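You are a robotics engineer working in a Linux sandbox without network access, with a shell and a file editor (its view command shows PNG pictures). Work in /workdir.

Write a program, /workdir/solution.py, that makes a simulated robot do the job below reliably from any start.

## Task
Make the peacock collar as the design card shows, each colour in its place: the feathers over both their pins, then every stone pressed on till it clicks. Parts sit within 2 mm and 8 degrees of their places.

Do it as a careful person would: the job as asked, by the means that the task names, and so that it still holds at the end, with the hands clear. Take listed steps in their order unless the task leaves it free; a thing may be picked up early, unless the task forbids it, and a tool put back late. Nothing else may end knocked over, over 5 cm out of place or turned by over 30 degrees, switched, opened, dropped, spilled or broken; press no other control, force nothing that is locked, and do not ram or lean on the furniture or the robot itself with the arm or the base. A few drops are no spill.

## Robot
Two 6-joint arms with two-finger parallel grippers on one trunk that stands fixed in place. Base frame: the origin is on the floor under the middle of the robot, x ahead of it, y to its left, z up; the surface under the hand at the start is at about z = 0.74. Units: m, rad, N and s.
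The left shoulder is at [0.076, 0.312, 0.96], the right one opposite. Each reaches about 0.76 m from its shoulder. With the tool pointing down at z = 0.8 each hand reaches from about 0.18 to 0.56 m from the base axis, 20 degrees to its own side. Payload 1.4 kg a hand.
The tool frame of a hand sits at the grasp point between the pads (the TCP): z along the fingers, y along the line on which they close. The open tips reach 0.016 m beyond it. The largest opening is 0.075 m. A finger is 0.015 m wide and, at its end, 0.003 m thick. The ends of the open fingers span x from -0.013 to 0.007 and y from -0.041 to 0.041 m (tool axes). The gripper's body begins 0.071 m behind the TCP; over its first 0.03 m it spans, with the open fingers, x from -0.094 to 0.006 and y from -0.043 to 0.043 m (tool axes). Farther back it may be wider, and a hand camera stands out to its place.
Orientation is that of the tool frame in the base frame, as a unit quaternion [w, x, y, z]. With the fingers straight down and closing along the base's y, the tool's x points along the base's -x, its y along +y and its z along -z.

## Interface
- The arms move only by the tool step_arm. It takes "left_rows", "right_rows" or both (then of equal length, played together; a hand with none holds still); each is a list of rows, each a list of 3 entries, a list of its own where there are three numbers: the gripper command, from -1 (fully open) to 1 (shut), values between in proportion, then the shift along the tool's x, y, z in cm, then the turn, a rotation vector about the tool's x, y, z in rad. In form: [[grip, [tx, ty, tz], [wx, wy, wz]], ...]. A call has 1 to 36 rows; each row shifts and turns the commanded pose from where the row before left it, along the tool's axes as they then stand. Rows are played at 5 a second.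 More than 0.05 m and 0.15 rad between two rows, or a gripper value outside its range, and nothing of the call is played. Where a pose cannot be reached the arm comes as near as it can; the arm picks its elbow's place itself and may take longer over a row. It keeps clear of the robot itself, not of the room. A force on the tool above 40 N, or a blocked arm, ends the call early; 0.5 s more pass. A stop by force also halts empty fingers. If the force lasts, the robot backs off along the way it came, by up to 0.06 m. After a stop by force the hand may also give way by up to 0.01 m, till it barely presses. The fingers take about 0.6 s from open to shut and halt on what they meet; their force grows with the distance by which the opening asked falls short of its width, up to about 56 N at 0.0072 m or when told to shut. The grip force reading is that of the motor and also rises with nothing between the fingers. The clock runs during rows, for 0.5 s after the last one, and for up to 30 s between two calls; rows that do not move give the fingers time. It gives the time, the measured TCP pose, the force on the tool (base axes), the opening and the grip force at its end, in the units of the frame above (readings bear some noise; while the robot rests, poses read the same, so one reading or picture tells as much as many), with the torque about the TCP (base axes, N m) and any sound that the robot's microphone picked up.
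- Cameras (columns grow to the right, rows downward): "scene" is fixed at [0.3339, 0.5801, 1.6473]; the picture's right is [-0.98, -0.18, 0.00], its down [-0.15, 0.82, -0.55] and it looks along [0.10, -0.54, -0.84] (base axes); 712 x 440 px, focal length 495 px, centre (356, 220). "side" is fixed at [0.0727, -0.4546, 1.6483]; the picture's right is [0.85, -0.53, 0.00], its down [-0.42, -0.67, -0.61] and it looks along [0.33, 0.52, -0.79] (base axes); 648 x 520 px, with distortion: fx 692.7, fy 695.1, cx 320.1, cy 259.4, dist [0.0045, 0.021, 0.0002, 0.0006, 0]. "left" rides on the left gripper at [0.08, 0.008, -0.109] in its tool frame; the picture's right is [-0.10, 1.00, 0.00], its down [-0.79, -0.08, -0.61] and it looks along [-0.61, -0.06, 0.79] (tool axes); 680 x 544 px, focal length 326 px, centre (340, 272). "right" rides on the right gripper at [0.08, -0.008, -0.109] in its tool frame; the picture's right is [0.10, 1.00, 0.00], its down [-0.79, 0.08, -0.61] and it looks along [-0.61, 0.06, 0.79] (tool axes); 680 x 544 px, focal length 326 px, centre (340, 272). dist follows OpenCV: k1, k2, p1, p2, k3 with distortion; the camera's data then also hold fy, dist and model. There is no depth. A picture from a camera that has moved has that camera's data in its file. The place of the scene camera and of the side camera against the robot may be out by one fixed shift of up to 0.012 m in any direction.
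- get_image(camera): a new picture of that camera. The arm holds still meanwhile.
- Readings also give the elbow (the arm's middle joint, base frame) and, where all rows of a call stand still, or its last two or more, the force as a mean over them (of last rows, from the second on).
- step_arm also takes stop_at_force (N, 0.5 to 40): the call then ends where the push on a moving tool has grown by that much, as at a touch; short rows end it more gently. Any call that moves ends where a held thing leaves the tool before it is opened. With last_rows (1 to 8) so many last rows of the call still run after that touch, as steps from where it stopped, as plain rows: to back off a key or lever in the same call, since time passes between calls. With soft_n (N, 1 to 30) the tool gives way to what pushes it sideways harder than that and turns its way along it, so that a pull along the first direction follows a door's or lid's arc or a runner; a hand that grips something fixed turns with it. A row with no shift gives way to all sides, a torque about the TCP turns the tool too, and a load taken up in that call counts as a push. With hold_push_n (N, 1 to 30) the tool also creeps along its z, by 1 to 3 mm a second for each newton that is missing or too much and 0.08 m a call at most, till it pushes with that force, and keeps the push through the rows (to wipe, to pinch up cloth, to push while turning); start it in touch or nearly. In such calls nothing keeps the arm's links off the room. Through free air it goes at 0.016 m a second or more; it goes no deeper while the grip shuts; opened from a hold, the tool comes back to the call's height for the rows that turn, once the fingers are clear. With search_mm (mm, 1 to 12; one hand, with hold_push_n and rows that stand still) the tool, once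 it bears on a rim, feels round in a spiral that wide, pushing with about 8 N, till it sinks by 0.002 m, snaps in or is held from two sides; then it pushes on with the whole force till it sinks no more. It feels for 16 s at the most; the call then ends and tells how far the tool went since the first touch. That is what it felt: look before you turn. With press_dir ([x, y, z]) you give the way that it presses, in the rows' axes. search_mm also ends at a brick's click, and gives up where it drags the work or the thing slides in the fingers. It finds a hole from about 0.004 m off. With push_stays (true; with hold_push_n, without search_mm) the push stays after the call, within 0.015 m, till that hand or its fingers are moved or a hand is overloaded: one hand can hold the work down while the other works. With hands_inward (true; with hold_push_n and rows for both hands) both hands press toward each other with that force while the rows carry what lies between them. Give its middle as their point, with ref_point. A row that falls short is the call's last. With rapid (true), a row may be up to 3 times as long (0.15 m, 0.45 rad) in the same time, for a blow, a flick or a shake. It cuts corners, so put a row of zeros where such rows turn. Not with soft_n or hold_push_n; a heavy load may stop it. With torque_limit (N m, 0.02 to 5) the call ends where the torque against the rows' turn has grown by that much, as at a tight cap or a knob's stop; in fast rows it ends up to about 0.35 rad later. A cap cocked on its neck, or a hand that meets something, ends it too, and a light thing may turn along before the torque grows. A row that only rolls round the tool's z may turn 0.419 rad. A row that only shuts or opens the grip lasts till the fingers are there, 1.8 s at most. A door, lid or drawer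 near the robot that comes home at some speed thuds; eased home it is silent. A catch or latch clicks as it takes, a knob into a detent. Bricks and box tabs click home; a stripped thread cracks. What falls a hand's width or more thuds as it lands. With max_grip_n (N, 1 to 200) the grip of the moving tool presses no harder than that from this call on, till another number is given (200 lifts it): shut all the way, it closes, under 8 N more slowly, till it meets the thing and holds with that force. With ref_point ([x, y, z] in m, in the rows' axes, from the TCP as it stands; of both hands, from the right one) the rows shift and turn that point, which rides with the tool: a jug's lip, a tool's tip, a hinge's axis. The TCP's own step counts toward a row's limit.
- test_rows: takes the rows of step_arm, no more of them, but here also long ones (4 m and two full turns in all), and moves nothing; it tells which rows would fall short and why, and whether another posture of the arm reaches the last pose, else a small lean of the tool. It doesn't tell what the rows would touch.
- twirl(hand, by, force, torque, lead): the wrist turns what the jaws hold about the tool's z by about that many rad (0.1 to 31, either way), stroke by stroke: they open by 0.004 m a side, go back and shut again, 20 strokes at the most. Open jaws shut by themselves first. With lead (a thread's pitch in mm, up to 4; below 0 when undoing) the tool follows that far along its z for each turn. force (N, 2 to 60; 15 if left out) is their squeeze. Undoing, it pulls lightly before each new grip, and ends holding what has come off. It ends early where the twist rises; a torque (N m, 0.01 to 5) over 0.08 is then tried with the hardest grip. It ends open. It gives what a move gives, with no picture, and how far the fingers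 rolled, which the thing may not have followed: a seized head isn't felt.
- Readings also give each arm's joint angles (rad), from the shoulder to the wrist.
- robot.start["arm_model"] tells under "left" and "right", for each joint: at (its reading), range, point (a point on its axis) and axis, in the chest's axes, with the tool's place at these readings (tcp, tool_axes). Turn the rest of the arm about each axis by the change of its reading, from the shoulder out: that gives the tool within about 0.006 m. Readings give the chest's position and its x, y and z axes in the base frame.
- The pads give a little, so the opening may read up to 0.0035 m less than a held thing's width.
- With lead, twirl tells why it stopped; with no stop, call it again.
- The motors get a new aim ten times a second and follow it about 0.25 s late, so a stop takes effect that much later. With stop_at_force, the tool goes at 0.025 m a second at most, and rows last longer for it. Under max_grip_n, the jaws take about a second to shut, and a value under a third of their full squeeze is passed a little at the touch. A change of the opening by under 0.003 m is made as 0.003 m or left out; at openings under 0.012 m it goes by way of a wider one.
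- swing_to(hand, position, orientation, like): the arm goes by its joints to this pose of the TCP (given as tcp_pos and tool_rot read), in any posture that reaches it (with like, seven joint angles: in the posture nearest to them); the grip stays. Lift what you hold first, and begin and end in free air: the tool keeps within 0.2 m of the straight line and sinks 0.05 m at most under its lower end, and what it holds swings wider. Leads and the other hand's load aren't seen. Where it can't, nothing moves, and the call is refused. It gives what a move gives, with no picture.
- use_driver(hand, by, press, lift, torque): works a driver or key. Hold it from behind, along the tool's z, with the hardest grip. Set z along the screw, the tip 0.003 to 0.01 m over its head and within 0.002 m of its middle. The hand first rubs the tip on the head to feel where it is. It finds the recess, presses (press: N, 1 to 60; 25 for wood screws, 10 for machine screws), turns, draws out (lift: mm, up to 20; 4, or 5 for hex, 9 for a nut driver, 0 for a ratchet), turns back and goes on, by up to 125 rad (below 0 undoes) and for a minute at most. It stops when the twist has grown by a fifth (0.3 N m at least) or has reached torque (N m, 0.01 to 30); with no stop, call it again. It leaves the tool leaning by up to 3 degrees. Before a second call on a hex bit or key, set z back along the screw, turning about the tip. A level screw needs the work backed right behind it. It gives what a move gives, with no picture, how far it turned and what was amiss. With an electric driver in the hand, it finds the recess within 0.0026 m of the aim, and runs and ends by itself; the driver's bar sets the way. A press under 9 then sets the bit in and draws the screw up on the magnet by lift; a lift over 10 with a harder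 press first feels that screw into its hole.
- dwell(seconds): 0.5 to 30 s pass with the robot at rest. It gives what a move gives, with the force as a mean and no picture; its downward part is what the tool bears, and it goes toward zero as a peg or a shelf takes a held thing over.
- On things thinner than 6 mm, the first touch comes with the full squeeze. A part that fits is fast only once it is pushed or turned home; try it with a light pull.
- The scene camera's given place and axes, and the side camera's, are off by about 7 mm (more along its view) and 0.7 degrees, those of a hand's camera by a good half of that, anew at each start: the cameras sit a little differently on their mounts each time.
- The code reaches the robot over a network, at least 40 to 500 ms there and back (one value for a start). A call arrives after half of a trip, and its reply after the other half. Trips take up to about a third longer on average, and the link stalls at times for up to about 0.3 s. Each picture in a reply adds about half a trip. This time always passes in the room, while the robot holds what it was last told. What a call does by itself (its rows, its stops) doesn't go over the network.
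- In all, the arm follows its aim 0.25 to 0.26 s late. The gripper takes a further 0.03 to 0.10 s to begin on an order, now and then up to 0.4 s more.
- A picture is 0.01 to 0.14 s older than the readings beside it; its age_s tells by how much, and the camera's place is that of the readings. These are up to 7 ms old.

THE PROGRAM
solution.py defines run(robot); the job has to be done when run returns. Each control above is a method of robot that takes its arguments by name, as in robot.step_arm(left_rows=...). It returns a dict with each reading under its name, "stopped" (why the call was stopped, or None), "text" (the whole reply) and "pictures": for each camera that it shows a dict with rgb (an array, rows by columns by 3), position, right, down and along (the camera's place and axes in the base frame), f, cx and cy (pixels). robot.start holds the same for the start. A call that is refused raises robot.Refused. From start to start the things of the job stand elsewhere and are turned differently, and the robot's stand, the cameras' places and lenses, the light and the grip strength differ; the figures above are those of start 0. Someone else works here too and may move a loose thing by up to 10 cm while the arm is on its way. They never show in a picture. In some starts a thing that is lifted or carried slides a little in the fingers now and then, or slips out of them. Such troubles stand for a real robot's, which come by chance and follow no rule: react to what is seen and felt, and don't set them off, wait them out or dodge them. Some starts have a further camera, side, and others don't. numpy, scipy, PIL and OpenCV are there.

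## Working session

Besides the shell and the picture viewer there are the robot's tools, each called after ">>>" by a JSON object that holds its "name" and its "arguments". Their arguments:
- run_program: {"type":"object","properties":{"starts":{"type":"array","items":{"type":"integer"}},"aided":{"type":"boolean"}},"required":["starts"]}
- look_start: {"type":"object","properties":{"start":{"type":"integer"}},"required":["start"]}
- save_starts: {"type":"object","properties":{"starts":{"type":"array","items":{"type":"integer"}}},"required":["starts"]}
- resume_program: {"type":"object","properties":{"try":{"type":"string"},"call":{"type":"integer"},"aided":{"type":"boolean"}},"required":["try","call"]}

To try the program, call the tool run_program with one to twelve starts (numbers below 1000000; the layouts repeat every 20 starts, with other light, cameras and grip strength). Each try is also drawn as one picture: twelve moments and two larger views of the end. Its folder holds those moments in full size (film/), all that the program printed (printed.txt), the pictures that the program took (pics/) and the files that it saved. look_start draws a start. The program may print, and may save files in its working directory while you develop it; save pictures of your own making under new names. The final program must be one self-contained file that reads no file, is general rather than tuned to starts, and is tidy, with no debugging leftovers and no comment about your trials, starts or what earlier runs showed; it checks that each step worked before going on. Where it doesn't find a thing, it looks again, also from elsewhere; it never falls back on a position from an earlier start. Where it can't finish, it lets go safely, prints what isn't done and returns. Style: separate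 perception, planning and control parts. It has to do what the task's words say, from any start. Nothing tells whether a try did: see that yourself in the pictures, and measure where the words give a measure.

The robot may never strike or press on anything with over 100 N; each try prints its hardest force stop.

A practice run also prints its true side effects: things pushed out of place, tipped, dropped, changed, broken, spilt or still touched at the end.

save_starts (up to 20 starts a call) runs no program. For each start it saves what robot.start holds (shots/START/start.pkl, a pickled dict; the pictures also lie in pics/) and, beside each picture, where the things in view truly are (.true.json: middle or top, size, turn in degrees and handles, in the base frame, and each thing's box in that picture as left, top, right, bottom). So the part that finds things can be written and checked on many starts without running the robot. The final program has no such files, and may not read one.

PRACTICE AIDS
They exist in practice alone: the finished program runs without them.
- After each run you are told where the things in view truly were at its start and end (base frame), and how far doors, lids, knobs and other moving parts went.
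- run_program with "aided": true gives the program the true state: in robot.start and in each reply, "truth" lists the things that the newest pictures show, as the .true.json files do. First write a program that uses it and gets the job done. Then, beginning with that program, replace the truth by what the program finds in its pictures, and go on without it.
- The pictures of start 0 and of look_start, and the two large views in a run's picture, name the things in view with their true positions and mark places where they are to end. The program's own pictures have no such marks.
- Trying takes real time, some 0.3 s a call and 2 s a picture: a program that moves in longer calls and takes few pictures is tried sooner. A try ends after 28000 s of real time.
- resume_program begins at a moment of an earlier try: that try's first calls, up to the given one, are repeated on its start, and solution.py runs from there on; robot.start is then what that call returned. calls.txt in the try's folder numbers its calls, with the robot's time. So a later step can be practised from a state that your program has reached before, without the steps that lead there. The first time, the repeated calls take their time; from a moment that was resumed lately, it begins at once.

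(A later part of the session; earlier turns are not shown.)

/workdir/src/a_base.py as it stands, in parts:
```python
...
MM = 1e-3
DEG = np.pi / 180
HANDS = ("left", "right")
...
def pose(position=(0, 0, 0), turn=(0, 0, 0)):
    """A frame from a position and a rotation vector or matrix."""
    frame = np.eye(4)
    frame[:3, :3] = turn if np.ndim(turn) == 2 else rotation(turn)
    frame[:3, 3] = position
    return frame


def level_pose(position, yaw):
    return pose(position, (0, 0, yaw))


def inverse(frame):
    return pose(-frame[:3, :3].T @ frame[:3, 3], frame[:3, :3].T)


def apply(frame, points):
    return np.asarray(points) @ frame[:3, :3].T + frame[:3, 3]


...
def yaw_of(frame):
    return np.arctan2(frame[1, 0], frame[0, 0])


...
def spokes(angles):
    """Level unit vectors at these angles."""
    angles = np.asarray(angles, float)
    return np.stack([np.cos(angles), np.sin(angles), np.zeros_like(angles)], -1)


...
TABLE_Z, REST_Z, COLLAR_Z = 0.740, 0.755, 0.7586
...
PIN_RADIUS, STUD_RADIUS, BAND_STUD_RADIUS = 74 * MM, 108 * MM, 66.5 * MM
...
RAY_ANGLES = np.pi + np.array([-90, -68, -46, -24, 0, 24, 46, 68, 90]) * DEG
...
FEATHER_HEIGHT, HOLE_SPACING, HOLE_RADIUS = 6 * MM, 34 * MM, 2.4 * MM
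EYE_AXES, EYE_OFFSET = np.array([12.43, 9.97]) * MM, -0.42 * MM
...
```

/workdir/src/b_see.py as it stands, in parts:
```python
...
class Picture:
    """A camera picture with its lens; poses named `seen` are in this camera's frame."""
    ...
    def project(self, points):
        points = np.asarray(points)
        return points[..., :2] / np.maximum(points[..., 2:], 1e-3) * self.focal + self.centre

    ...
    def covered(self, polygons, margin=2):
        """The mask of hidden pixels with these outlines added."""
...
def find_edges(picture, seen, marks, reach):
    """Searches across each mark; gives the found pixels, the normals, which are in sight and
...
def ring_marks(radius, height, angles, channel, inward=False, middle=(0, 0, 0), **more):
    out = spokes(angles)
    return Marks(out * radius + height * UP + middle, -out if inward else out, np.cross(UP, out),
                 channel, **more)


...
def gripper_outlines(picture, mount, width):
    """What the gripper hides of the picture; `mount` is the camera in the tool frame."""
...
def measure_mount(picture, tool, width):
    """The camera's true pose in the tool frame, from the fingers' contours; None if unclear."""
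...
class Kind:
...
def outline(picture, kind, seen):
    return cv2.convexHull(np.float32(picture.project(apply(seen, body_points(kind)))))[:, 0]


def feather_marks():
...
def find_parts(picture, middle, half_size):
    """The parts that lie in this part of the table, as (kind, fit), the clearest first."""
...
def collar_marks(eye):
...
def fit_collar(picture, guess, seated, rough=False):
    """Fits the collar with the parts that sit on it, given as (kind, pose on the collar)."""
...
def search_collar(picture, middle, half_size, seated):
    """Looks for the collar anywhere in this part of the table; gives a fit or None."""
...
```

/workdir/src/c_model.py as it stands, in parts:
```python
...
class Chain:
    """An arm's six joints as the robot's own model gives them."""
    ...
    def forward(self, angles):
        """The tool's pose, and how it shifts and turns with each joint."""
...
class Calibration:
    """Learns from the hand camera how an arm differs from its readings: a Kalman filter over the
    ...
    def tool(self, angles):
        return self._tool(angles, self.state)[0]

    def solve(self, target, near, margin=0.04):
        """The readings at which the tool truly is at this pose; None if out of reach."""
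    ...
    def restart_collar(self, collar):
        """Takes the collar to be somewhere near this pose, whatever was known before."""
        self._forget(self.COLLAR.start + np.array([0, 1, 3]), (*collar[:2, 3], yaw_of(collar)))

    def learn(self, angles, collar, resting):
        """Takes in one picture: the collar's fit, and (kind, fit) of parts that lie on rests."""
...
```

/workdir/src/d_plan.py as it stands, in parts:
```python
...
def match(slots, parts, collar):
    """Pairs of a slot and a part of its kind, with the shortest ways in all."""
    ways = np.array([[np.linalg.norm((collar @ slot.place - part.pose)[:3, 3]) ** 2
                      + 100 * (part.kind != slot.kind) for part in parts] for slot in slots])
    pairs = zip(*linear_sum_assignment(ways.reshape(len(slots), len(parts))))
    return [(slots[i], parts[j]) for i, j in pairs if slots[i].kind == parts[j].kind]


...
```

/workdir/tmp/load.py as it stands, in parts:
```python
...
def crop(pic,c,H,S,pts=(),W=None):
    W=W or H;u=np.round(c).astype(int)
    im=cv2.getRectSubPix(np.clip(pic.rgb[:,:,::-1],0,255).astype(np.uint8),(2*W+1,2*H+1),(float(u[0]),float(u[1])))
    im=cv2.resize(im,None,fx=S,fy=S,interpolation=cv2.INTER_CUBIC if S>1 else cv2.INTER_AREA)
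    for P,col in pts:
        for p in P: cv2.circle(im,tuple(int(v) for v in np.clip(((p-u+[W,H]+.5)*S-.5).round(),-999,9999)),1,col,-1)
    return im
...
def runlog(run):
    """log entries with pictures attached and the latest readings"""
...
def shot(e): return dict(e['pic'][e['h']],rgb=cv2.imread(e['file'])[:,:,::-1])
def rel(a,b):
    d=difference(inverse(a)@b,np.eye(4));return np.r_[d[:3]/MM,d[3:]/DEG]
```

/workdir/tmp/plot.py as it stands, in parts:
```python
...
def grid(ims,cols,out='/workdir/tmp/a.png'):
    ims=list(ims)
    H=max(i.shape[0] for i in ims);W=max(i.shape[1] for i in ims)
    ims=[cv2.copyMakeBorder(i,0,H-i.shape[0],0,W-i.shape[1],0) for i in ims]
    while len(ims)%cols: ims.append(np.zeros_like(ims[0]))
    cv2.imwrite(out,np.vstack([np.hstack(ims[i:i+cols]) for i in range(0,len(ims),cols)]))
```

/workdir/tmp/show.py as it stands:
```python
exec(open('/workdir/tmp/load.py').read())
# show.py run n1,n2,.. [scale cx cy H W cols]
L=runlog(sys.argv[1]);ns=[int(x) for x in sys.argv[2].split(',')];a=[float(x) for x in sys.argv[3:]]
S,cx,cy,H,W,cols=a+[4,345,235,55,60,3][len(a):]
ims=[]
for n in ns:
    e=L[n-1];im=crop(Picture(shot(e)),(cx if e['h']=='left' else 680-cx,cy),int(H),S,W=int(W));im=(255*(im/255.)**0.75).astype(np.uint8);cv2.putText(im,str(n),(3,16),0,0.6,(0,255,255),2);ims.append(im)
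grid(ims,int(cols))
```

View /workdir/runs/011_start3/film.png

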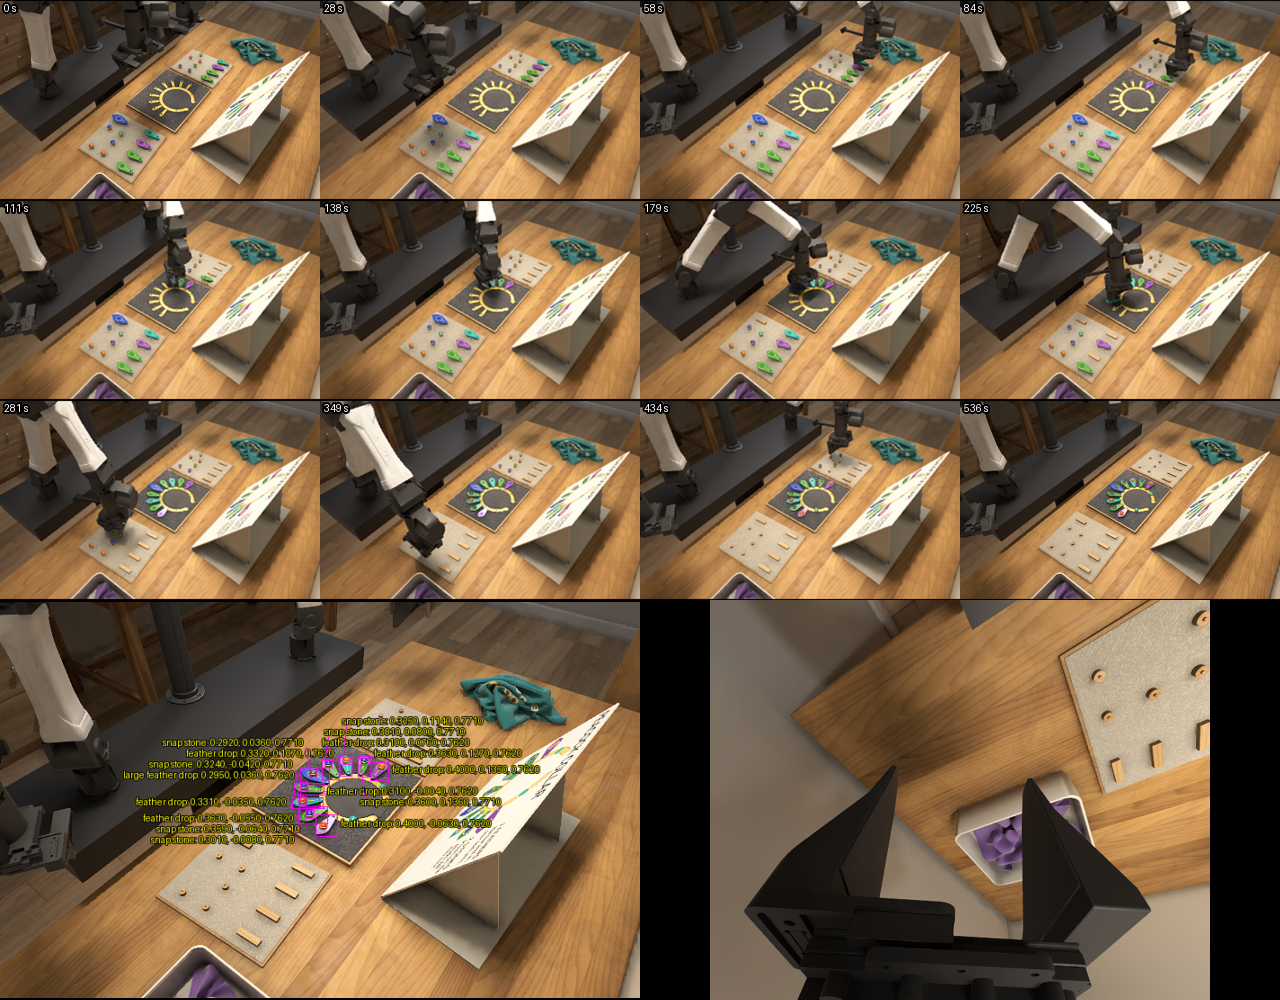

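```bash
cd /workdir; cat tmp/ba2.py; sed -n 125,172p runs/011_start3/notes.txt | grep -v '  move' | cut -c1-180; tail -n 45 runs/011_start3/notes.txt | grep -v '  move' | cut -c1-180
```

```text
exec(open('/workdir/tmp/load.py').read())
from scipy.optimize import least_squares
from scipy.sparse import lil_matrix
st=pickle.load(open('shots/3/start.pkl','rb'))
L=pickle.load(open('runs/004_start3/log.pkl','rb'))
items=[(e['h'],e['pic'],e['r'],e['tag']) for e in L if e['k']=='pic' and e['tag'] in('collar','parts')]
items+=[('left',shot(e),e['last'],'008') for e in runlog('008') if e['name']=='get_image' and e['n'] in(3,5,7,9,15,17,19)]
cals={}
for h in HANDS:
    ch=Chain(st,h);cals[h]=c=Calibration(ch,measure_mount(Picture(st['pictures'][h]),ch.forward(ch.start)[0],0.075));c.restart_collar(level_pose((0.397,0.04,0),0.01))
def mk(h,p,r):
    pic=Picture(p);q=np.array(r[h+'_joint angles'])[Chain.JOINTS];c=cals[h];pic.camera=c.tool(q)@c.mount
    pic.hidden=pic.covered(gripper_outlines(pic,c.mount,r[h+'_gripper_width']));return pic,q
for h,p,r,t in items:
    pic,q=mk(h,p,r)
    f=search_collar(pic,(0.397,0.04),(0.04,0.04))
    if f: cals[h].learn(q,f)
truth=json.load(open('shots/3/pics/000_scene.true.json'))['things']
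tp=np.array([t['centre'] for t in truth])
PICS=[];OBS=[];PARTS=[]
for h,p,r,t in items:
    pic,q=mk(h,p,r);c=cals[h];f=fit_collar(pic,inverse(pic.camera)@c.collar,rough=True)
    W=level_pose((0.397,0.04,0.757),0.01)@inverse(c.collar)
    pic.camera=W@(c.collar@inverse(f.seen) if f and f.share>.85 and f.count>100 else pic.camera)
    o=[(len(PICS),-1)] if f and f.share>.85 and f.count>100 else []
    for k,g in find_parts(pic,(0.37,0.04),(0.15,0.42)):
        w=pic.camera@g.seen
        if g.seen[2,3]>0.3 or g.share<0.7 or abs(unit(w[:3,3]-pic.camera[:3,3])[2])<0.55: continue
        j=[i for i,(kk,ww) in enumerate(PARTS) if kk==k and np.linalg.norm(ww[:2,3]-w[:2,3])<0.02]
        if not j: PARTS.append((k,level_pose([*w[:2,3],0.755],yaw_of(w)*k.is_feather)));j=[len(PARTS)-1]
        o.append((len(PICS),j[0],g.seen))
    if len(o)>=2 or (o and o[0][1]<0):
        OBS+=[x if len(x)==3 else (*x,f.seen) for x in o];PICS.append(pic)
print(len(PICS),len(OBS),len(PARTS))
names='scale ea eb eo hs hr  La Lb Lo R bh gr sh co Lco er'.split()
g=np.array([1000,12.45,10,-.3,34,2.45,12.3,9.75,-.3,8,7,7.2,10.3,9,2.5,2.45])
def marks(j,g,eye):
    global EYE_AXES,EYE_OFFSET,HOLE_SPACING,HOLE_RADIUS,STONE_RADIUS,BEZEL_HEIGHT,GEM_RADIUS,STONE_HEIGHT
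    if j<0:
        if 'CS' not in globals() or True: G=collar_shape(eye)
        for m in G: m.points=m.points*g[0]/1000
        return G
    k=PARTS[j][0];o=6 if k.large else 1
    EYE_AXES=g[o:o+2]*MM;EYE_OFFSET=g[o+2]*MM;HOLE_SPACING,HOLE_RADIUS=g[4:6]*MM;STONE_RADIUS,BEZEL_HEIGHT,GEM_RADIUS,STONE_HEIGHT=g[9:13]*MM
    return part_shape(k)(eye)+([ring_marks(g[15]*MM,FEATHER_HEIGHT,np.arange(0,360,24)*DEG,'dark')] if k.is_feather else [])
print([(str(k),(w[:2,3]*1e3).round().tolist()) for k,w in PARTS])
C=level_pose((0.397,0.04,0.757),0.01);PW=[w for k,w in PARTS];cams=[p.camera for p in PICS];seens=[o[2] for o in OBS]
TR={j:tp[np.argmin(np.linalg.norm(tp[:,:2]-w[:2,3],axis=1))] for j,w in enumerate(PW) if np.linalg.norm(tp[:,:2]-w[:2,3],axis=1).min()<0.022}
nG=len(g);nP=len(PW)
for it in range(3):
    D=[]
    for (i,j,_),S in zip(OBS,seens):
        eye=inverse(S)[:3,3];G=marks(j,g,eye);E=[find_edges(PICS[i],S,m,2,None) for m in G]
        m,n,_,ok=(np.concatenate(a) for a in zip(*E));P=np.concatenate([x.points for x in G])
        dP=np.array([np.concatenate([x.points for x in marks(j,g+0.01*e,eye)])-P for e in np.eye(nG)])/0.01
        D.append((P[ok],dP[:,ok],m[ok],n[ok],np.concatenate([[k]*len(x.points) for k,x in enumerate(G)])[ok]))
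    def unpack(x):
        c=level_pose(C[:3,3]+x[nG:nG+3]*MM,yaw_of(C)+x[nG+3]*MM);o=nG+4
        pw=[level_pose(w[:3,3]+np.r_[x[o+3*j:o+3*j+2]*MM,0],yaw_of(w)+x[o+3*j+2]*1e-2*PARTS[j][0].is_feather) for j,w in enumerate(PW)];o+=3*nP
        return g+x[:nG],c,pw,[cm@pose(x[o+6*i:o+6*i+3]*MM,x[o+6*i+3:o+6*i+6]*3e-3) for i,cm in enumerate(cams)]
    def fun(x):
        gg,c,pw,cs=unpack(x);o=[]
        for (i,j,_),(P,dP,m,n,_) in zip(OBS,D):
            o.append(((PICS[i].project(apply(inverse(cs[i])@(c if j<0 else pw[j]),P+np.tensordot(x[:nG],dP,1)))-m)*n).sum(1))
        for j,t in TR.items():
            k=PARTS[j][0];o.append((apply(pw[j],(gg[13+k.large]*MM*k.is_feather,0,0))-t)[:2]/MM*0.8)
        return np.concatenate(o+[x*0.02])
    N=nG+4+3*nP+6*len(cams);x=np.zeros(N)
    for k in range(5):
        r=fun(x);J=np.array([(fun(x+1e-3*e)-r)/1e-3 for e in np.eye(N)]).T if k in(0,2) else J
        w=1/(1+(r/(0.4 if k>1 or it else 5))**2);x-=np.linalg.solve(J.T@(w[:,None]*J),J.T@(w*r))
    g,C,PW,cams=unpack(x);seens=[inverse(cams[i])@(C if j<0 else PW[j]) for i,j,_ in OBS]
    print(dict(zip(names,g.round(2).tolist())),C[:3,3]*1e3,np.median(abs(r)),flush=True)
r=fun(x);o=0;R={}
for (i,j,_),d in zip(OBS,D):
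    for k in set(d[4]): R.setdefault((PARTS[j][0].name if j>=0 else 'c',int(k)),[]).extend(r[o:o+len(d[4])][d[4]==k])
    o+=len(d[4])
for k,v in R.items(): print(k,len(v),np.round([np.median(v),np.median(np.abs(v))],2))
pickle.dump(([p.rgb.astype(np.uint8) for p in PICS],cams,[(k.name,k.colour,k.large) for k,w in PARTS],PW,[(i,j) for i,j,_ in OBS],C),open('tmp/ba2.pkl','wb'))

ims=[]
for (i,j,_),S in sorted(zip(OBS,seens),key=lambda a:a[1][2,3]):
    if j<0: continue
    k=PARTS[j][0]
    if sum(x[0]==k.name for x in ims)<6: ims.append((k.name,crop(PICS[i],PICS[i].project(apply(S,[0.012*k.is_feather,0,0.005])),64 if k.is_feather else 28,4 if k.is_feather else 8,[(np.concatenate([PICS[i].project(apply(S,m.points)) for m in marks(j,g,inverse(S)[:3,3])]),(0,0,255))],W=32 if k.is_feather else 28)))
grid([x[1] for x in ims if x[0]=='feather'],6);grid([x[1] for x in ims if x[0]=='stone'],3,'tmp/b.png')
[74] == left green feather on ray 4 try 1 from [426.3 230.7 753.4]
[76]     green feather 1.0 92 [427.  230.8 754.5   0.   -0.   -1.2]
[78]   before grip 1.0 92 [-0.7  0.3  1. ] [-0.5 -0.1  0.2 -0.   0.1 -0. ]
[79]   width 0.0255 60.0 [ 0.2  0.  -0.5  0.   0.   0. ]
[82]   held (1.0, 92, array([ 0.9,  0. ,  0.1,  0.2,  0.1, -0.8])) (1.0, 92, array([ 0.8,  0. ,  0.2,  0.2,  0.1, -0.8]))
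[82]   collar 0.98 200 [-0.1 -1.8  2.1 -0.3 -0.1  0. ]
[84]   held (1.0, 92, array([ 0.1, -0. , -0. ,  0. , -0.1, -0. ])) (1.0, 92, array([ 0.1, -0. , -0. ,  0. , -0.1, -0. ]))
[84]   collar 0.97 193 [-0.1  0.5 -0.9  0.1  0.1  0. ]
[84]   PART-SLOT [ 0.7 -0.6 10.1  0.  -0.1 -0.2] probe [0. 0.] lead [0. 0. 0.]
[86]   held (0.98, 90, array([-0.1, -0. ,  0.1, -0. ,  0.1,  0. ])) (0.98, 90, array([-0.1, -0. ,  0.1, -0. ,  0.1,  0. ]))
[86]   collar 0.97 174 [-0.5  0.5 -0.8  0.1  0.1 -0. ]
[86]   PART-SLOT [ 0.2 -0.3  0.4 -0.1 -0.1 -0.1] probe [0. 0.] lead [-0.2  0.4  0. ]
[90]   collar 0.85 208 [ 0.   1.   0.4 -0.  -0.   0.1]
[90]   sits? green feather on ray 4 0.96 88 [ 0.  -0.2  0.7 -0.3  0.1 -0.1]
[90]    -> True
[91] == right large blue feather on ray 5 try 1 from [ 290.1 -189.1  752.1]
[93]     large blue feather 1.0 92 [ 291.3 -188.3  753.    -0.1   -1.     3.8]
[93]     blue stone 0.85 50 [ 348.3 -281.6  753.7   -0.3   -0.3    6.4]
[93]     blue stone 0.85 50 [ 289.  -239.3  754.    -0.1   -0.5    4. ]
[95]   before grip 1.0 92 [-1.3 -1.3 -0.8] [ 0.4  0.7 -0.2 -0.3 -0.4 -0.1]
[96]   width 0.0325 60.4 [1.  0.  0.9 0.  0.  0. ]
[99]   held (1.0, 92, array([ 0.5,  0.4, -0.3,  0.1, -0.7, -0.1])) (1.0, 92, array([ 0.8,  0.4, -0.7,  0.2, -1. , -0.1]))
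[99]   collar 0.98 214 [-1.5  2.4  1.4  0.4  0.   0.5]
[101]   held (1.0, 92, array([ 0.1,  0. , -0.1,  0.2, -0.6, -0. ])) (1.0, 92, array([ 0.2,  0. , -0.2,  0.2, -0.7, -0. ]))
[101]   collar 0.97 186 [ 0.6  0.4  0.7  0.2 -0.   0.1]
[101]   PART-SLOT [ 0.6 -0.1  7.7  0.3 -0.9  0. ] probe [0. 0.] lead [0. 0. 0.]
[103]   held (1.0, 92, array([-0.1, -0. ,  0.2,  0. ,  0.1,  0. ])) (1.0, 92, array([-0.2, -0. ,  0.3, -0. ,  0.1,  0. ]))
[103]   collar 0.97 178 [-0.2  0.1  0.1  0.2  0.1  0. ]
[103]   PART-SLOT [-0.3 -0.6  8.  -0.5  0.2  0. ] probe [0. 0.] lead [-0.2  0.1  0. ]
[105]   held (1.0, 92, array([ 0.1, -0. , -0.1, -0. , -0.5,  0. ])) (1.0, 92, array([ 0.2, -0. , -0.1, -0. , -0.6,  0. ]))
[105]   collar 0.96 179 [ 0.5  0.5  0.3  0.3 -0.   0. ]
[105]   PART-SLOT [ 0.6  0.9  7.7 -0.  -0.8 -0.2] probe [0. 0.] lead [-0.1  0.3  0. ]
[107]   held (0.99, 91, array([-0.2, -0. ,  0.4, -0.2, -0.2, -0. ])) (0.97, 89, array([-0.5, -0. ,  0.7, -0.3,  0. , -0. ]))
[107]   collar 0.97 178 [-0.1  0.2 -0.4  0.1  0.1  0.1]
[107]   PART-SLOT [-0.8  0.3  8.4 -0.1 -0.4 -0. ] probe [-1.  0.] lead [-0.3 -0.2  0. ]
[363]   width 0.0146 59.9 [1.3 0.  0.6 0.  0.  0. ]
[366]   held (0.88, 30, array([ 0.3, -0.2, -0.3,  0. , -1.1,  0. ])) (0.91, 32, array([ 1.3, -0.2, -1.4,  0. , -1.7, -0. ]))
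[366]   collar 0.93 180 [-0.2  0.6 -1.1  0.1  0.2  0. ]
[368]   held (0.86, 30, array([ 0.5,  0.1, -0.4, -0. , -0.8,  0. ])) (0.89, 31, array([ 1.9,  0. , -2.1, -0. , -2.2, -0. ]))
[368]   collar 0.91 182 [ 0.4 -0.2  0.2  0.1 -0.  -0. ]
[368]   PART-SLOT [-2.5  0.6  3.9  0.  -0.3  0.2] probe [0. 0.] lead [0. 0. 0.]
[370]   held (0.77, 27, array([ 0.2, -0. , -0.3,  0. , -0.3, -0. ])) (0.77, 27, array([ 1.2, -0.1, -1.6,  0. , -1.1, -0. ]))
[370]   collar 0.89 164 [-0.8 -0.5 -0.2 -0.   0.1 -0.2]
[370]   PART-SLOT [ 2.9  0.3  2.6  0.  -0.4  0.1] probe [0. 0.] lead [ 1.1 -0.9  0. ]
[371]   press 12 [1.0, -0.9, 8.0] [ -2.   3.   9. -11.   2.   2.] [-0.4  1.4 -3.3]
[372]   HEARD snap
[372]   press 18 [-0.7, -0.8, 14.4] [ -2.   5.  14. -20.   2.   2.] [-0.3  1.4 -5.4]
[377]   collar 0.92 209 [ 1.3 -0.   1.5 -0.2  0.  -0.6]
[377]   sits? teal stone on the band's left stud 0.75 44 [ 0.3 -0.2  0.  -0.4 -0.1 -1.4]
[377]    -> True
[377] == inspect
[379]   collar 0.98 323 [ 1.6 -0.3  1.4 -0.1  0.3 -0.6]
[379]   sits? purple feather on ray 1 0.97 61 [-0.1 -0.6  0.2  0.3  0.2  2. ]
[379]   sits? green feather on ray 2 0.97 64 [-0.  -0.2 -0.   0.2 -0.3  0.6]
[379]   sits? teal feather on ray 3 0.97 72 [ 0.1  0.4 -0.5  0.9 -0.1  0.3]
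[379]   sits? green feather on ray 4 0.96 76 [ 0.2  0.3 -0.1  1.   0.6 -0.1]
[379]   sits? large blue feather on ray 5 0.83 55 [ 0.8  0.3 -2.6  0.4 -3.8 -0.2]
[379]   sits? green feather on ray 6 0.92 71 [ 0.3 -0.3 -0.3 -0.6 -0.7 -0.3]
[379]   sits? teal feather on ray 7 0.99 67 [ 0.   0.   0.4 -0.5 -0.8  0.5]
[379]   sits? green feather on ray 8 0.95 63 [ 0.2  0.2  0.5 -0.4 -0.2  1. ]
[379]   sits? purple feather on ray 9 0.98 56 [-0.  -0.1  0.4 -0.4  0.5 -0.1]
[379]   sits? orange stone on ray 1 0.85 50 [ 0.2  0.4 -0.   0.9 -0.2 -7.4]
[379]   sits? blue stone on ray 2 1.0 59 [-0.   0.3 -0.   0.4  0.1 -8.1]
[379]   sits? orange stone on ray 3 0.73 43 [-0.   0.6 -0.   1.1 -0.2  5.5]
[379]   sits? blue stone on ray 4 1.0 38 [-0.1  0.   0.   0.1 -0.1  1.8]
[379]   sits? green stone on ray 5 1.0 38 [-0.1 -0.1 -0.  -0.  -0.  -7.1]
[379]   sits? blue stone on ray 6 1.0 38 [-0.  -0.   0.  -0.  -0.   1.7]
[379]   sits? orange stone on ray 7 0.61 36 [ 0.7  0.1 -0.  -0.1 -0.9 -0.2]
[379]   sits? blue stone on ray 8 1.0 59 [ 0.5 -0.  -0.   0.  -0.4 -1.1]
[379]   sits? orange stone on ray 9 0.83 49 [ 1.   0.4 -0.   0.1 -0.9  5.1]
[379]   sits? teal stone on the band's left stud 0.6 26 [ 0.2  0.6 -0.  -0.   0.2 -7.9]
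[379]   sits? teal stone on the band's right stud 0.68 40 [  0.6   0.2   0.   -0.   -0.1 -14.7]
[381]   collar 0.98 293 [-0.1 -0.6  0.1 -0.3  0.4 -0.2]
[381]   sits? large blue feather on ray 5 0.99 76 [ 0.2 -0.1 -2.1  3.2 -0.3 -0.3]
```

```bash
cd /workdir; python3 tmp/show.py 011 97,99,103,121,181,183 3.2 345 250 65 65 3; echo ok
```

```text
okTraceback (most recent call last):
  File "/workdir/tmp/show.py", line 7, in <module>
    e=L[n-1];im=crop(Picture(shot(e)),(cx if e['h']=='left' else 680-cx,cy),int(H),S,W=int(W));im=(255*(im/255.)**0.75).astype(np.uint8);cv2.putText(im,str(n),(3,16),0,0.6,(0,255,255),2);ims.append(im)
                             ~~~~^^^
  File "<string>", line 24, in shot
KeyError: 'pic'
```

```bash
cd /workdir; cat > tmp/x.py <<'E'
exec(open('/workdir/tmp/load.py').read())
L=runlog('011')
print([e['n'] for e in L if e['name']=='get_image'][30:70])
E
python3 tmp/x.py; python3 tmp/show.py 011 93,95,99,117,121,181 3.2 345 240 70 65 3
```

```text
[76, 78, 82, 84, 86, 90, 93, 95, 99, 101, 103, 105, 107, 109, 111, 113, 115, 117, 121, 123, 125, 127, 131, 133, 137, 139, 141, 145, 147, 151, 153, 155, 159, 161, 165, 167, 169, 173, 175, 179]
```

View /workdir/tmp/a.png

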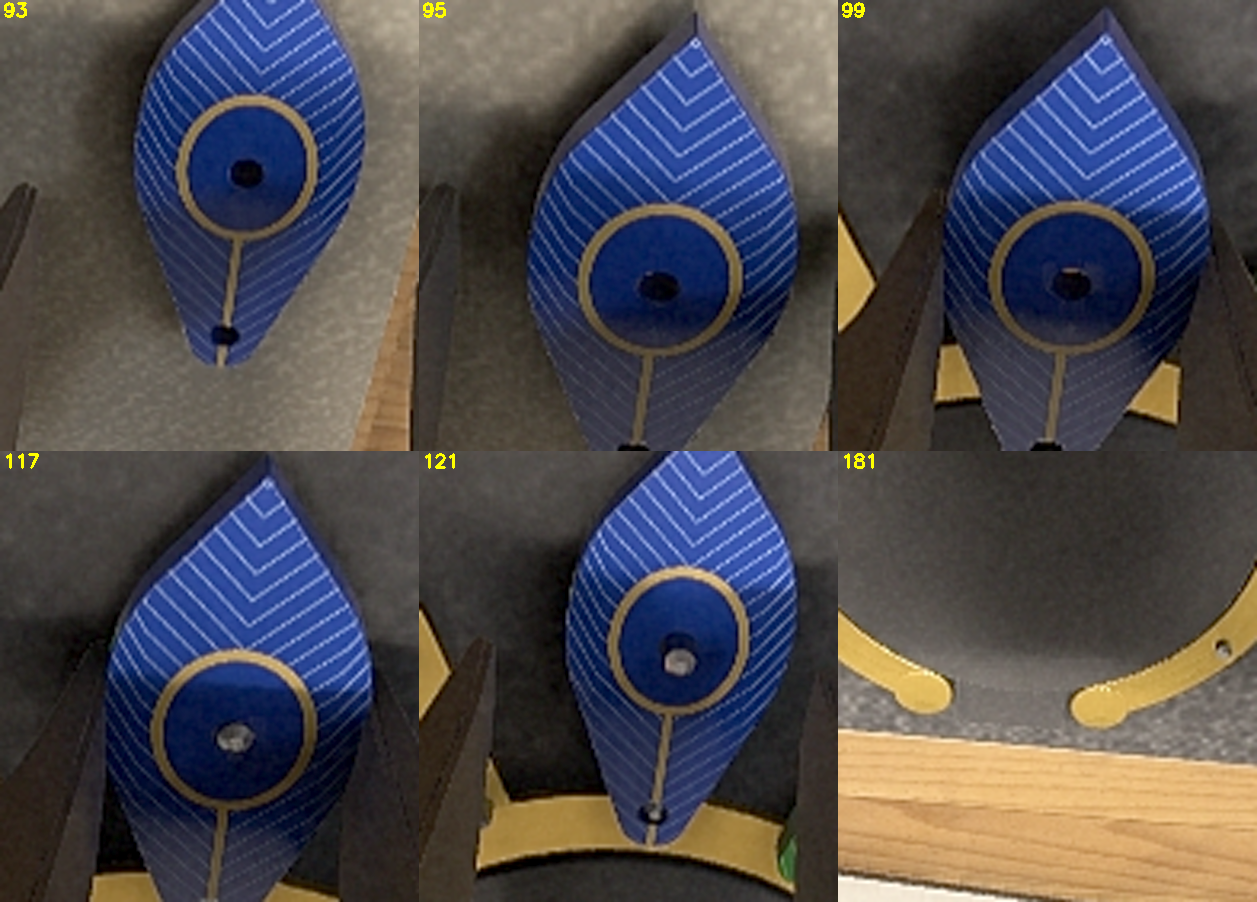

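```bash
cd /workdir; cat > tmp/ba3.py <<'E'
exec(open('/workdir/tmp/load.py').read())
st=pickle.load(open('shots/3/start.pkl','rb'))
L=runlog('011')
# replay: true collar pose irrelevant; find the collar in each picture from nominal camera
cols='purple green teal green blue green teal green purple'.split()
slots=[(Kind('feather',c,k==4),level_pose(STUD_RADIUS*spokes(a),a+np.pi)) for k,(c,a) in enumerate(zip(cols,RAY_ANGLES))]
notes=open('runs/011_start3/notes.txt').read().split('\n')
import re
cals={}
for h in HANDS:
    ch=Chain(st,h);cals[h]=c=Calibration(ch,measure_mount(Picture(st['pictures'][h]),ch.forward(ch.start)[0],0.075));c.restart_collar(level_pose((0.397,0.04,0),0.01))
def mk(e):
    h=e['h'];r=e['last'];pic=Picture(shot(e));q=np.array(r[h+'_joint angles'])[Chain.JOINTS];c=cals[h];pic.camera=c.tool(q)@c.mount
    pic.hidden=pic.covered(gripper_outlines(pic,c.mount,r[h+'_gripper_width']));return pic,q
done={}
cur=None
for l in notes:
    m=re.match(r'\[(\d+)\]\s+sits\? .*feather on ray (\d)',l)
    if m: done.setdefault(int(m[2])-1,int(m[1]))
print(done)
out=[]
for e in L:
    if e['name']!='get_image' or e['n']>183: continue
    pic,q=mk(e);c=cals[e['h']];seated=[slots[k] for k,n in done.items() if n<=e['n']]
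    if e['n']<30:
        f=search_collar(pic,(0.397,0.04),(0.04,0.04),[])
    else: f=fit_collar(pic,inverse(pic.camera)@c.collar,seated,rough=True)
    if f and f.count>100 and e['last'][e['h']+'_gripper_width']>0.033 or f and e['n']<30:
        c.learn(q,f,[])
        out.append((e['n'],pic,f.seen,[k for k,n in done.items() if n<=e['n']],seated))
        print(e['n'],round(f.share,2),f.count,end='; ')
pickle.dump([(n,p.rgb.astype(np.uint8),p.hidden,p.focal,p.centre,s,ks) for n,p,s,ks,_ in out],open('tmp/ba3.pkl','wb'))
E
time python3 tmp/ba3.py
```

```text
{0: 42, 1: 58, 2: 74, 3: 90, 4: 121, 5: 137, 6: 151, 7: 165, 8: 179}
3 0.99 280; 5 0.99 412; 7 0.99 376; 9 0.99 390; 13 1.0 223; 15 0.98 382; 18 1.0 222; 20 0.98 406; 22 0.99 365; 24 0.98 384; 26 1.0 232; 28 0.98 393; 42 0.97 130; 58 0.99 158; 74 0.97 193; 76 1.0 121; 90 0.98 243; 93 0.97 143; 121 0.99 205; 137 0.99 238; 139 0.98 112; 151 0.99 198; 165 0.99 174; 179 0.99 152; 181 1.0 439; 183 1.0 337; 
real	0m16.372s
user	0m16.130s
sys	0m0.344s
```

```bash
cd /workdir; cat > tmp/ba4.py <<'E'
exec(open('/workdir/tmp/load.py').read())
D0=pickle.load(open('tmp/ba3.pkl','rb'))
cols='purple green teal green blue green teal green purple'.split()
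slots=[(Kind('feather',c,k==4),level_pose(STUD_RADIUS*spokes(a),a+np.pi)) for k,(c,a) in enumerate(zip(cols,RAY_ANGLES))]
PICS=[];OBS=[];PARTS=[(k,p.copy(),True) for k,p in slots];cams=[]
for n,rgb,hid,f,cen,seen,ks in D0:
    p=Picture(dict(rgb=rgb,f=f,cx=cen[0]+.5,cy=cen[1]+.5,right=(1,0,0),down=(0,1,0),along=(0,0,1),position=(0,0,0)));p.hidden=hid;p.n=n
    p.camera=pose((0.4,0,COLLAR_Z))@inverse(seen);i=len(PICS);PICS.append(p);cams.append(inverse(seen));p.ks=ks
    OBS.append((i,-1,seen))
    for k,g in find_parts(p,(0.37,0.0),(0.2,0.42)):
        w=inverse(seen)@g.seen
        if not k.is_feather or g.seen[2,3]>0.36 or g.count<80: continue
        on=np.linalg.norm(w[:2,3])<0.12
        j=[a for a,(kk,ww,o) in enumerate(PARTS) if kk==k and np.linalg.norm(ww[:2,3]-w[:2,3])<0.02]
        if not j: PARTS.append((k,level_pose([*w[:2,3],REST_Z-COLLAR_Z],yaw_of(w)),False));j=[len(PARTS)-1]
        OBS.append((i,j[0],g.seen))
print(len(PICS),len(OBS),len(PARTS),[(PICS[i].n,j) for i,j,_ in OBS if j>=0 and PARTS[j][0].large])
names='ea eb eo hs h  La Lb Lo Lhs Lh hr er rest'.split()
g=np.array([12.43,9.97,-.42,34,6, 12.43,9.97,-.42,34,6, 2.4,2.4,0])
def marks(i,j,g,S):
    global EYE_AXES,EYE_OFFSET,HOLE_SPACING,HOLE_RADIUS,FEATHER_HEIGHT
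    if j<0:
        m=PICS[i].covered([outline(PICS[i],slots[k][0],S@slots[k][1]) for k in range(9) if k in PICS[i].ks or k==len(PICS[i].ks)],margin=3)
        return [replace(x,mask=m) for x in collar_marks(inverse(S)[:3,3])]
    k,_,on=PARTS[j];o=5*k.large
    EYE_AXES=g[o:o+2]*MM;EYE_OFFSET=g[o+2]*MM;HOLE_SPACING=g[o+3]*MM;FEATHER_HEIGHT=(g[o+4]+(0 if on else g[12]))*MM;HOLE_RADIUS=g[10]*MM
    M=feather_marks()
    if not on: M.append(ring_marks(g[11]*MM,FEATHER_HEIGHT,np.arange(0,360,24)*DEG,'dark'))
    else: M=M[:2]+M[2:]*0
    return M
PW=[w for k,w,o in PARTS];seens=[o[2] for o in OBS];nG=len(g);nP=len(PW);g0=g.copy()
for it in range(3):
    D=[]
    for (i,j,_),S in zip(OBS,seens):
        G=marks(i,j,g,S);E=[find_edges(PICS[i],S,m,2) for m in G]
        m,n,_,ok=(np.concatenate(a) for a in zip(*E));P=np.concatenate([x.points for x in G])
        dP=np.array([np.concatenate([x.points for x in marks(i,j,g+0.01*e,S)])-P for e in np.eye(nG)])/0.01 if j>=0 else np.zeros((nG,)+P.shape)
        D.append((P[ok],dP[:,ok],m[ok],n[ok],np.concatenate([[k]*len(x.points) for k,x in enumerate(G)])[ok]))
    def unpack(x):
        o=nG
        pw=[level_pose(w[:3,3]+np.r_[x[o+3*j:o+3*j+2]*MM,0],yaw_of(w)+x[o+3*j+2]*1e-2) for j,w in enumerate(PW)];o+=3*nP
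        return g+x[:nG],pw,[cm@pose(x[o+6*i:o+6*i+3]*MM,x[o+6*i+3:o+6*i+6]*3e-3) for i,cm in enumerate(cams)]
    def fun(x):
        gg,pw,cs=unpack(x);o=[]
        for (i,j,_),(P,dP,m,n,_) in zip(OBS,D):
            o.append(((PICS[i].project(apply(inverse(cs[i])@(np.eye(4) if j<0 else pw[j]),P+np.tensordot(x[:nG],dP,1)))-m)*n).sum(1))
        return np.concatenate(o+[x*0.02])
    N=nG+3*nP+6*len(cams);x=np.zeros(N)
    for k in range(5):
        r=fun(x);J=np.array([(fun(x+1e-3*e)-r)/1e-3 for e in np.eye(N)]).T if k in(0,) else J
        w=1/(1+(r/(0.4 if k>1 or it else 3))**2);H=J.T@(w[:,None]*J);x-=np.linalg.solve(H,J.T@(w*r))
    g,PW,cams=unpack(x);seens=[inverse(cams[i])@(np.eye(4) if j<0 else PW[j]) for i,j,_ in OBS]
    print(dict(zip(names,g.round(2).tolist())),np.median(abs(r)),flush=True)
print(np.sqrt(np.diag(np.linalg.inv(H)))[:nG]*0.3)
for j in range(9): print(j,rel(slots[j][1],PW[j]))
ims=[]
for (i,j,_),S in zip(OBS,seens):
    if j>=0 and PARTS[j][0].large and PICS[i].n in(93,121,181,183): ims.append(crop(PICS[i],PICS[i].project(apply(S,[0.012,0,0.005])),64,7,[(np.concatenate([PICS[i].project(apply(S,m.points)) for m in marks(i,j,g,S)]),(0,0,255))],W=28))
grid(ims,4)
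E
time python3 tmp/ba4.py
```

```text
26 88 18 [(15, 15), (93, 15), (121, 4)]
{'ea': 12.45, 'eb': 9.97, 'eo': -0.42, 'hs': 34.02, 'h': 6.1, 'La': 12.27, 'Lb': 9.75, 'Lo': -0.55, 'Lhs': 33.8, 'Lh': 6.81, 'hr': 2.36, 'er': 2.37, 'rest': -0.26} 0.08207074106377427
{'ea': 12.45, 'eb': 9.97, 'eo': -0.42, 'hs': 34.02, 'h': 6.09, 'La': 12.27, 'Lb': 9.75, 'Lo': -0.56, 'Lhs': 33.79, 'Lh': 6.79, 'hr': 2.35, 'er': 2.37, 'rest': -0.25} 0.0817225692157459
{'ea': 12.45, 'eb': 9.97, 'eo': -0.42, 'hs': 34.02, 'h': 6.09, 'La': 12.27, 'Lb': 9.75, 'Lo': -0.56, 'Lhs': 33.79, 'Lh': 6.8, 'hr': 2.35, 'er': 2.37, 'rest': -0.25} 0.08179583198026198
[0.01 0.01 0.02 0.03 0.05 0.05 0.04 0.07 0.14 0.49 0.01 0.01 0.06]
0 [-0.15 -0.52  0.    0.    0.    0.3 ]
1 [-0.57 -0.85  0.    0.    0.    0.36]
2 [ 0.08 -0.89  0.    0.    0.    0.32]
3 [ 0.21 -0.86  0.    0.    0.    0.3 ]
4 [-0.84 -0.51  0.    0.    0.    0.35]
5 [-0.41 -1.03  0.    0.    0.    0.14]
6 [-0.48 -0.75  0.    0.    0.    0.19]
7 [ 0.02 -0.79  0.    0.    0.    0.42]
8 [-0.18 -0.52  0.    0.    0.   -1.11]
real	0m10.531s
user	0m11.004s
sys	0m0.465s
```

```bash
cd /workdir; cat >> tmp/ba4.py <<'E'
for (i,j,S0) in OBS:
    if 0<=j<9:
        C=[o[2] for o in OBS if o[0]==i and o[1]<0][0]
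        print(PICS[i].n,j,rel(slots[j][1],inverse(C)@S0),'cam change',rel(C,inverse(cams[i])))
E
python3 tmp/ba4.py | tail -42
```

```text
26 88 18 [(15, 15), (93, 15), (121, 4)]
{'ea': 12.45, 'eb': 9.97, 'eo': -0.42, 'hs': 34.02, 'h': 6.1, 'La': 12.27, 'Lb': 9.75, 'Lo': -0.55, 'Lhs': 33.8, 'Lh': 6.81, 'hr': 2.36, 'er': 2.37, 'rest': -0.26} 0.08207074106377427
{'ea': 12.45, 'eb': 9.97, 'eo': -0.42, 'hs': 34.02, 'h': 6.09, 'La': 12.27, 'Lb': 9.75, 'Lo': -0.56, 'Lhs': 33.79, 'Lh': 6.79, 'hr': 2.35, 'er': 2.37, 'rest': -0.25} 0.0817225692157459
{'ea': 12.45, 'eb': 9.97, 'eo': -0.42, 'hs': 34.02, 'h': 6.09, 'La': 12.27, 'Lb': 9.75, 'Lo': -0.56, 'Lhs': 33.79, 'Lh': 6.8, 'hr': 2.35, 'er': 2.37, 'rest': -0.25} 0.08179583198026198
[0.01 0.01 0.02 0.03 0.05 0.05 0.04 0.07 0.14 0.49 0.01 0.01 0.06]
0 [-0.15 -0.52  0.    0.    0.    0.3 ]
1 [-0.57 -0.85  0.    0.    0.    0.36]
2 [ 0.08 -0.89  0.    0.    0.    0.32]
3 [ 0.21 -0.86  0.    0.    0.    0.3 ]
4 [-0.84 -0.51  0.    0.    0.    0.35]
5 [-0.41 -1.03  0.    0.    0.    0.14]
6 [-0.48 -0.75  0.    0.    0.    0.19]
7 [ 0.02 -0.79  0.    0.    0.    0.42]
8 [-0.18 -0.52  0.    0.    0.   -1.11]
42 0 [ 0.01 -0.04  0.12 -0.26 -0.19 -0.05] cam change [ 0.08  0.08 -0.26  0.31  0.25 -0.2 ]
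58 1 [-0.27 -0.18  0.15 -0.22  0.02 -0.12] cam change [-0.14 -0.43 -0.82  0.21  0.63 -0.49]
74 2 [ 0.03 -0.21  0.47 -0.29  0.33 -0.14] cam change [-0.01  0.11 -0.26  0.06  0.47 -0.31]
76 0 [ 0.5   0.28 -0.56 -0.17 -0.22  0.02] cam change [ 0.54 -0.88 -0.85 -0.09  0.01 -0.24]
76 1 [ 1.38 -0.33 -2.13  0.11 -1.14  0.12] cam change [ 0.54 -0.88 -0.85 -0.09  0.01 -0.24]
90 3 [-0.01 -0.17  0.66 -0.17 -0.02 -0.12] cam change [-0.15  0.25  0.27 -0.04  0.21 -0.27]
121 4 [ 1.    0.04 -1.91 -0.12 -0.61  0.11] cam change [-0.04  0.01 -0.11 -0.1   0.25 -0.16]
137 5 [-0.68 -0.21  0.78 -0.12  0.01 -0.25] cam change [-0.57  0.01  0.4  -0.27  0.25 -0.29]
151 6 [-0.63  0.03  0.66 -0.03  0.15 -0.28] cam change [-0.07 -0.2   0.16 -0.34 -0.   -0.45]
165 7 [ 0.35  0.   -0.12  0.07 -0.16 -0.03] cam change [ 0.1   0.23 -0.33  0.07  0.45 -0.44]
179 8 [ 0.12  0.24 -0.08  0.03 -0.19 -1.54] cam change [-0.02  0.3  -0.32 -0.06  0.39 -0.41]
181 5 [-0.31  0.02  0.45 -0.18 -0.12 -0.24] cam change [ 0.18  0.02 -0.27 -0.12 -0.09 -0.48]
181 2 [ 0.17  0.11 -0.36  0.09  0.01  0.01] cam change [ 0.18  0.02 -0.27 -0.12 -0.09 -0.48]
181 6 [-0.3   0.44  0.62 -0.16 -0.15 -0.21] cam change [ 0.18  0.02 -0.27 -0.12 -0.09 -0.48]
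181 7 [ 0.28  0.44  0.67 -0.12  0.09 -0.08] cam change [ 0.18  0.02 -0.27 -0.12 -0.09 -0.48]
181 0 [-0.03  0.4  -0.14  0.17  0.02 -0.09] cam change [ 0.18  0.02 -0.27 -0.12 -0.09 -0.48]
181 3 [ 0.29  0.02 -0.01  0.05  0.   -0.07] cam change [ 0.18  0.02 -0.27 -0.12 -0.09 -0.48]
181 1 [-0.38 -0.11  0.05 -0.05  0.01  0.11] cam change [ 0.18  0.02 -0.27 -0.12 -0.09 -0.48]
181 8 [ 0.24  0.78  0.83 -0.15  0.12 -1.55] cam change [ 0.18  0.02 -0.27 -0.12 -0.09 -0.48]
183 0 [-0.2   0.42 -0.13  0.28  0.21  0.04] cam change [ 0.03  0.04 -0.03 -0.11 -0.05 -0.48]
183 1 [-0.44 -0.17  0.15  0.03  0.04  0.17] cam change [ 0.03  0.04 -0.03 -0.11 -0.05 -0.48]
183 8 [ 0.21  0.95  1.12 -0.1   0.12 -1.54] cam change [ 0.03  0.04 -0.03 -0.11 -0.05 -0.48]
183 3 [ 0.18 -0.18  0.47 -0.04 -0.1  -0.15] cam change [ 0.03  0.04 -0.03 -0.11 -0.05 -0.48]
183 2 [ 0.09 -0.11  0.09 -0.03 -0.03 -0.04] cam change [ 0.03  0.04 -0.03 -0.11 -0.05 -0.48]
```

```bash
cd /workdir; cat >> tmp/ba4.py <<'E'
r=fun(x*0);o=0
for (i,j,S0),d in zip(OBS,D):
    n=len(d[4])
    if j<0: print(PICS[i].n,n,np.bincount(d[4]),np.median(abs(r[o:o+n])).round(2),rel(S0,inverse(cams[i])))
    o+=n
E
python3 tmp/ba4.py | tail -26
```

```text
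3 247 [ 52  61 134] 0.07 [ 0.01 -0.    0.02 -0.03 -0.02 -0.01]
5 377 [ 52  70 255] 0.11 [-0.06 -0.01  0.07 -0.01  0.01 -0.01]
7 344 [ 46  73 225] 0.15 [ 0.02 -0.02  0.   -0.01 -0.02 -0.02]
9 358 [ 47  65 246] 0.11 [-0.02 -0.01  0.04 -0.01  0.   -0.01]
13 223 [ 49  49 125] 0.1 [ 0.04  0.08 -0.11 -0.04 -0.04 -0.01]
15 351 [ 57  71 223] 0.13 [-0.    0.01 -0.01 -0.    0.02  0.02]
18 187 [ 31  52 104] 0.1 [ 0.07 -0.01 -0.12  0.11  0.05  0.03]
20 373 [ 52  71 250] 0.16 [-0.03  0.    0.    0.01  0.04  0.  ]
22 339 [ 47  72 220] 0.1 [-0.    0.    0.01  0.   -0.    0.  ]
24 352 [ 47  59 246] 0.11 [ 0.01 -0.01 -0.02  0.02  0.03 -0.  ]
26 193 [46 49 98] 0.1 [-0.01  0.05  0.05  0.05 -0.02 -0.  ]
28 357 [ 52  70 235] 0.14 [ 0.01  0.    0.04  0.03 -0.02 -0.  ]
42 74 [10  5 59] 0.19 [ 0.08  0.08 -0.26  0.31  0.25 -0.2 ]
58 69 [ 9  6 54] 0.22 [-0.14 -0.43 -0.82  0.21  0.63 -0.49]
74 67 [ 9  6 52] 0.18 [-0.01  0.11 -0.26  0.06  0.47 -0.31]
76 44 [24 20] 0.09 [ 0.54 -0.88 -0.85 -0.09  0.01 -0.24]
90 80 [10  6 64] 0.2 [-0.15  0.25  0.27 -0.04  0.21 -0.27]
93 138 [30 20 88] 0.15 [ 0.59  0.34 -0.28 -0.05 -0.08 -0.16]
121 72 [11  7 54] 0.15 [-0.04  0.01 -0.11 -0.1   0.25 -0.16]
137 82 [10  7 65] 0.1 [-0.57  0.01  0.4  -0.27  0.25 -0.29]
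139 112 [26 22 64] 0.15 [ 0.05 -0.25  0.13 -0.1  -0.14 -0.09]
151 44 [ 9  5 30] 0.08 [-0.07 -0.2   0.16 -0.34 -0.   -0.45]
165 23 [ 9 14] 0.09 [ 0.1   0.23 -0.33  0.07  0.45 -0.44]
179 18 [ 8 10] 0.06 [-0.02  0.3  -0.32 -0.06  0.39 -0.41]
181 100 [51 49] 0.1 [ 0.18  0.02 -0.27 -0.12 -0.09 -0.48]
183 102 [50 52] 0.14 [ 0.03  0.04 -0.03 -0.11 -0.05 -0.48]
```

```bash
cd /workdir; cat >> tmp/ba4.py <<'E'
ims=[]
for (i,j,S0),d in zip(OBS,D):
    if j<0 and PICS[i].n in (137,):
        p=PICS[i];P=d[0]
        ims.append(crop(p,(335,235),80,4,[(p.project(apply(S0,P)),(0,0,255)),(p.project(apply(inverse(cams[i]),P)),(0,255,0)),(d[2],(255,0,0))],W=160))
grid(ims,1)
E
python3 tmp/ba4.py >/dev/null
```

```text
(no output)
```

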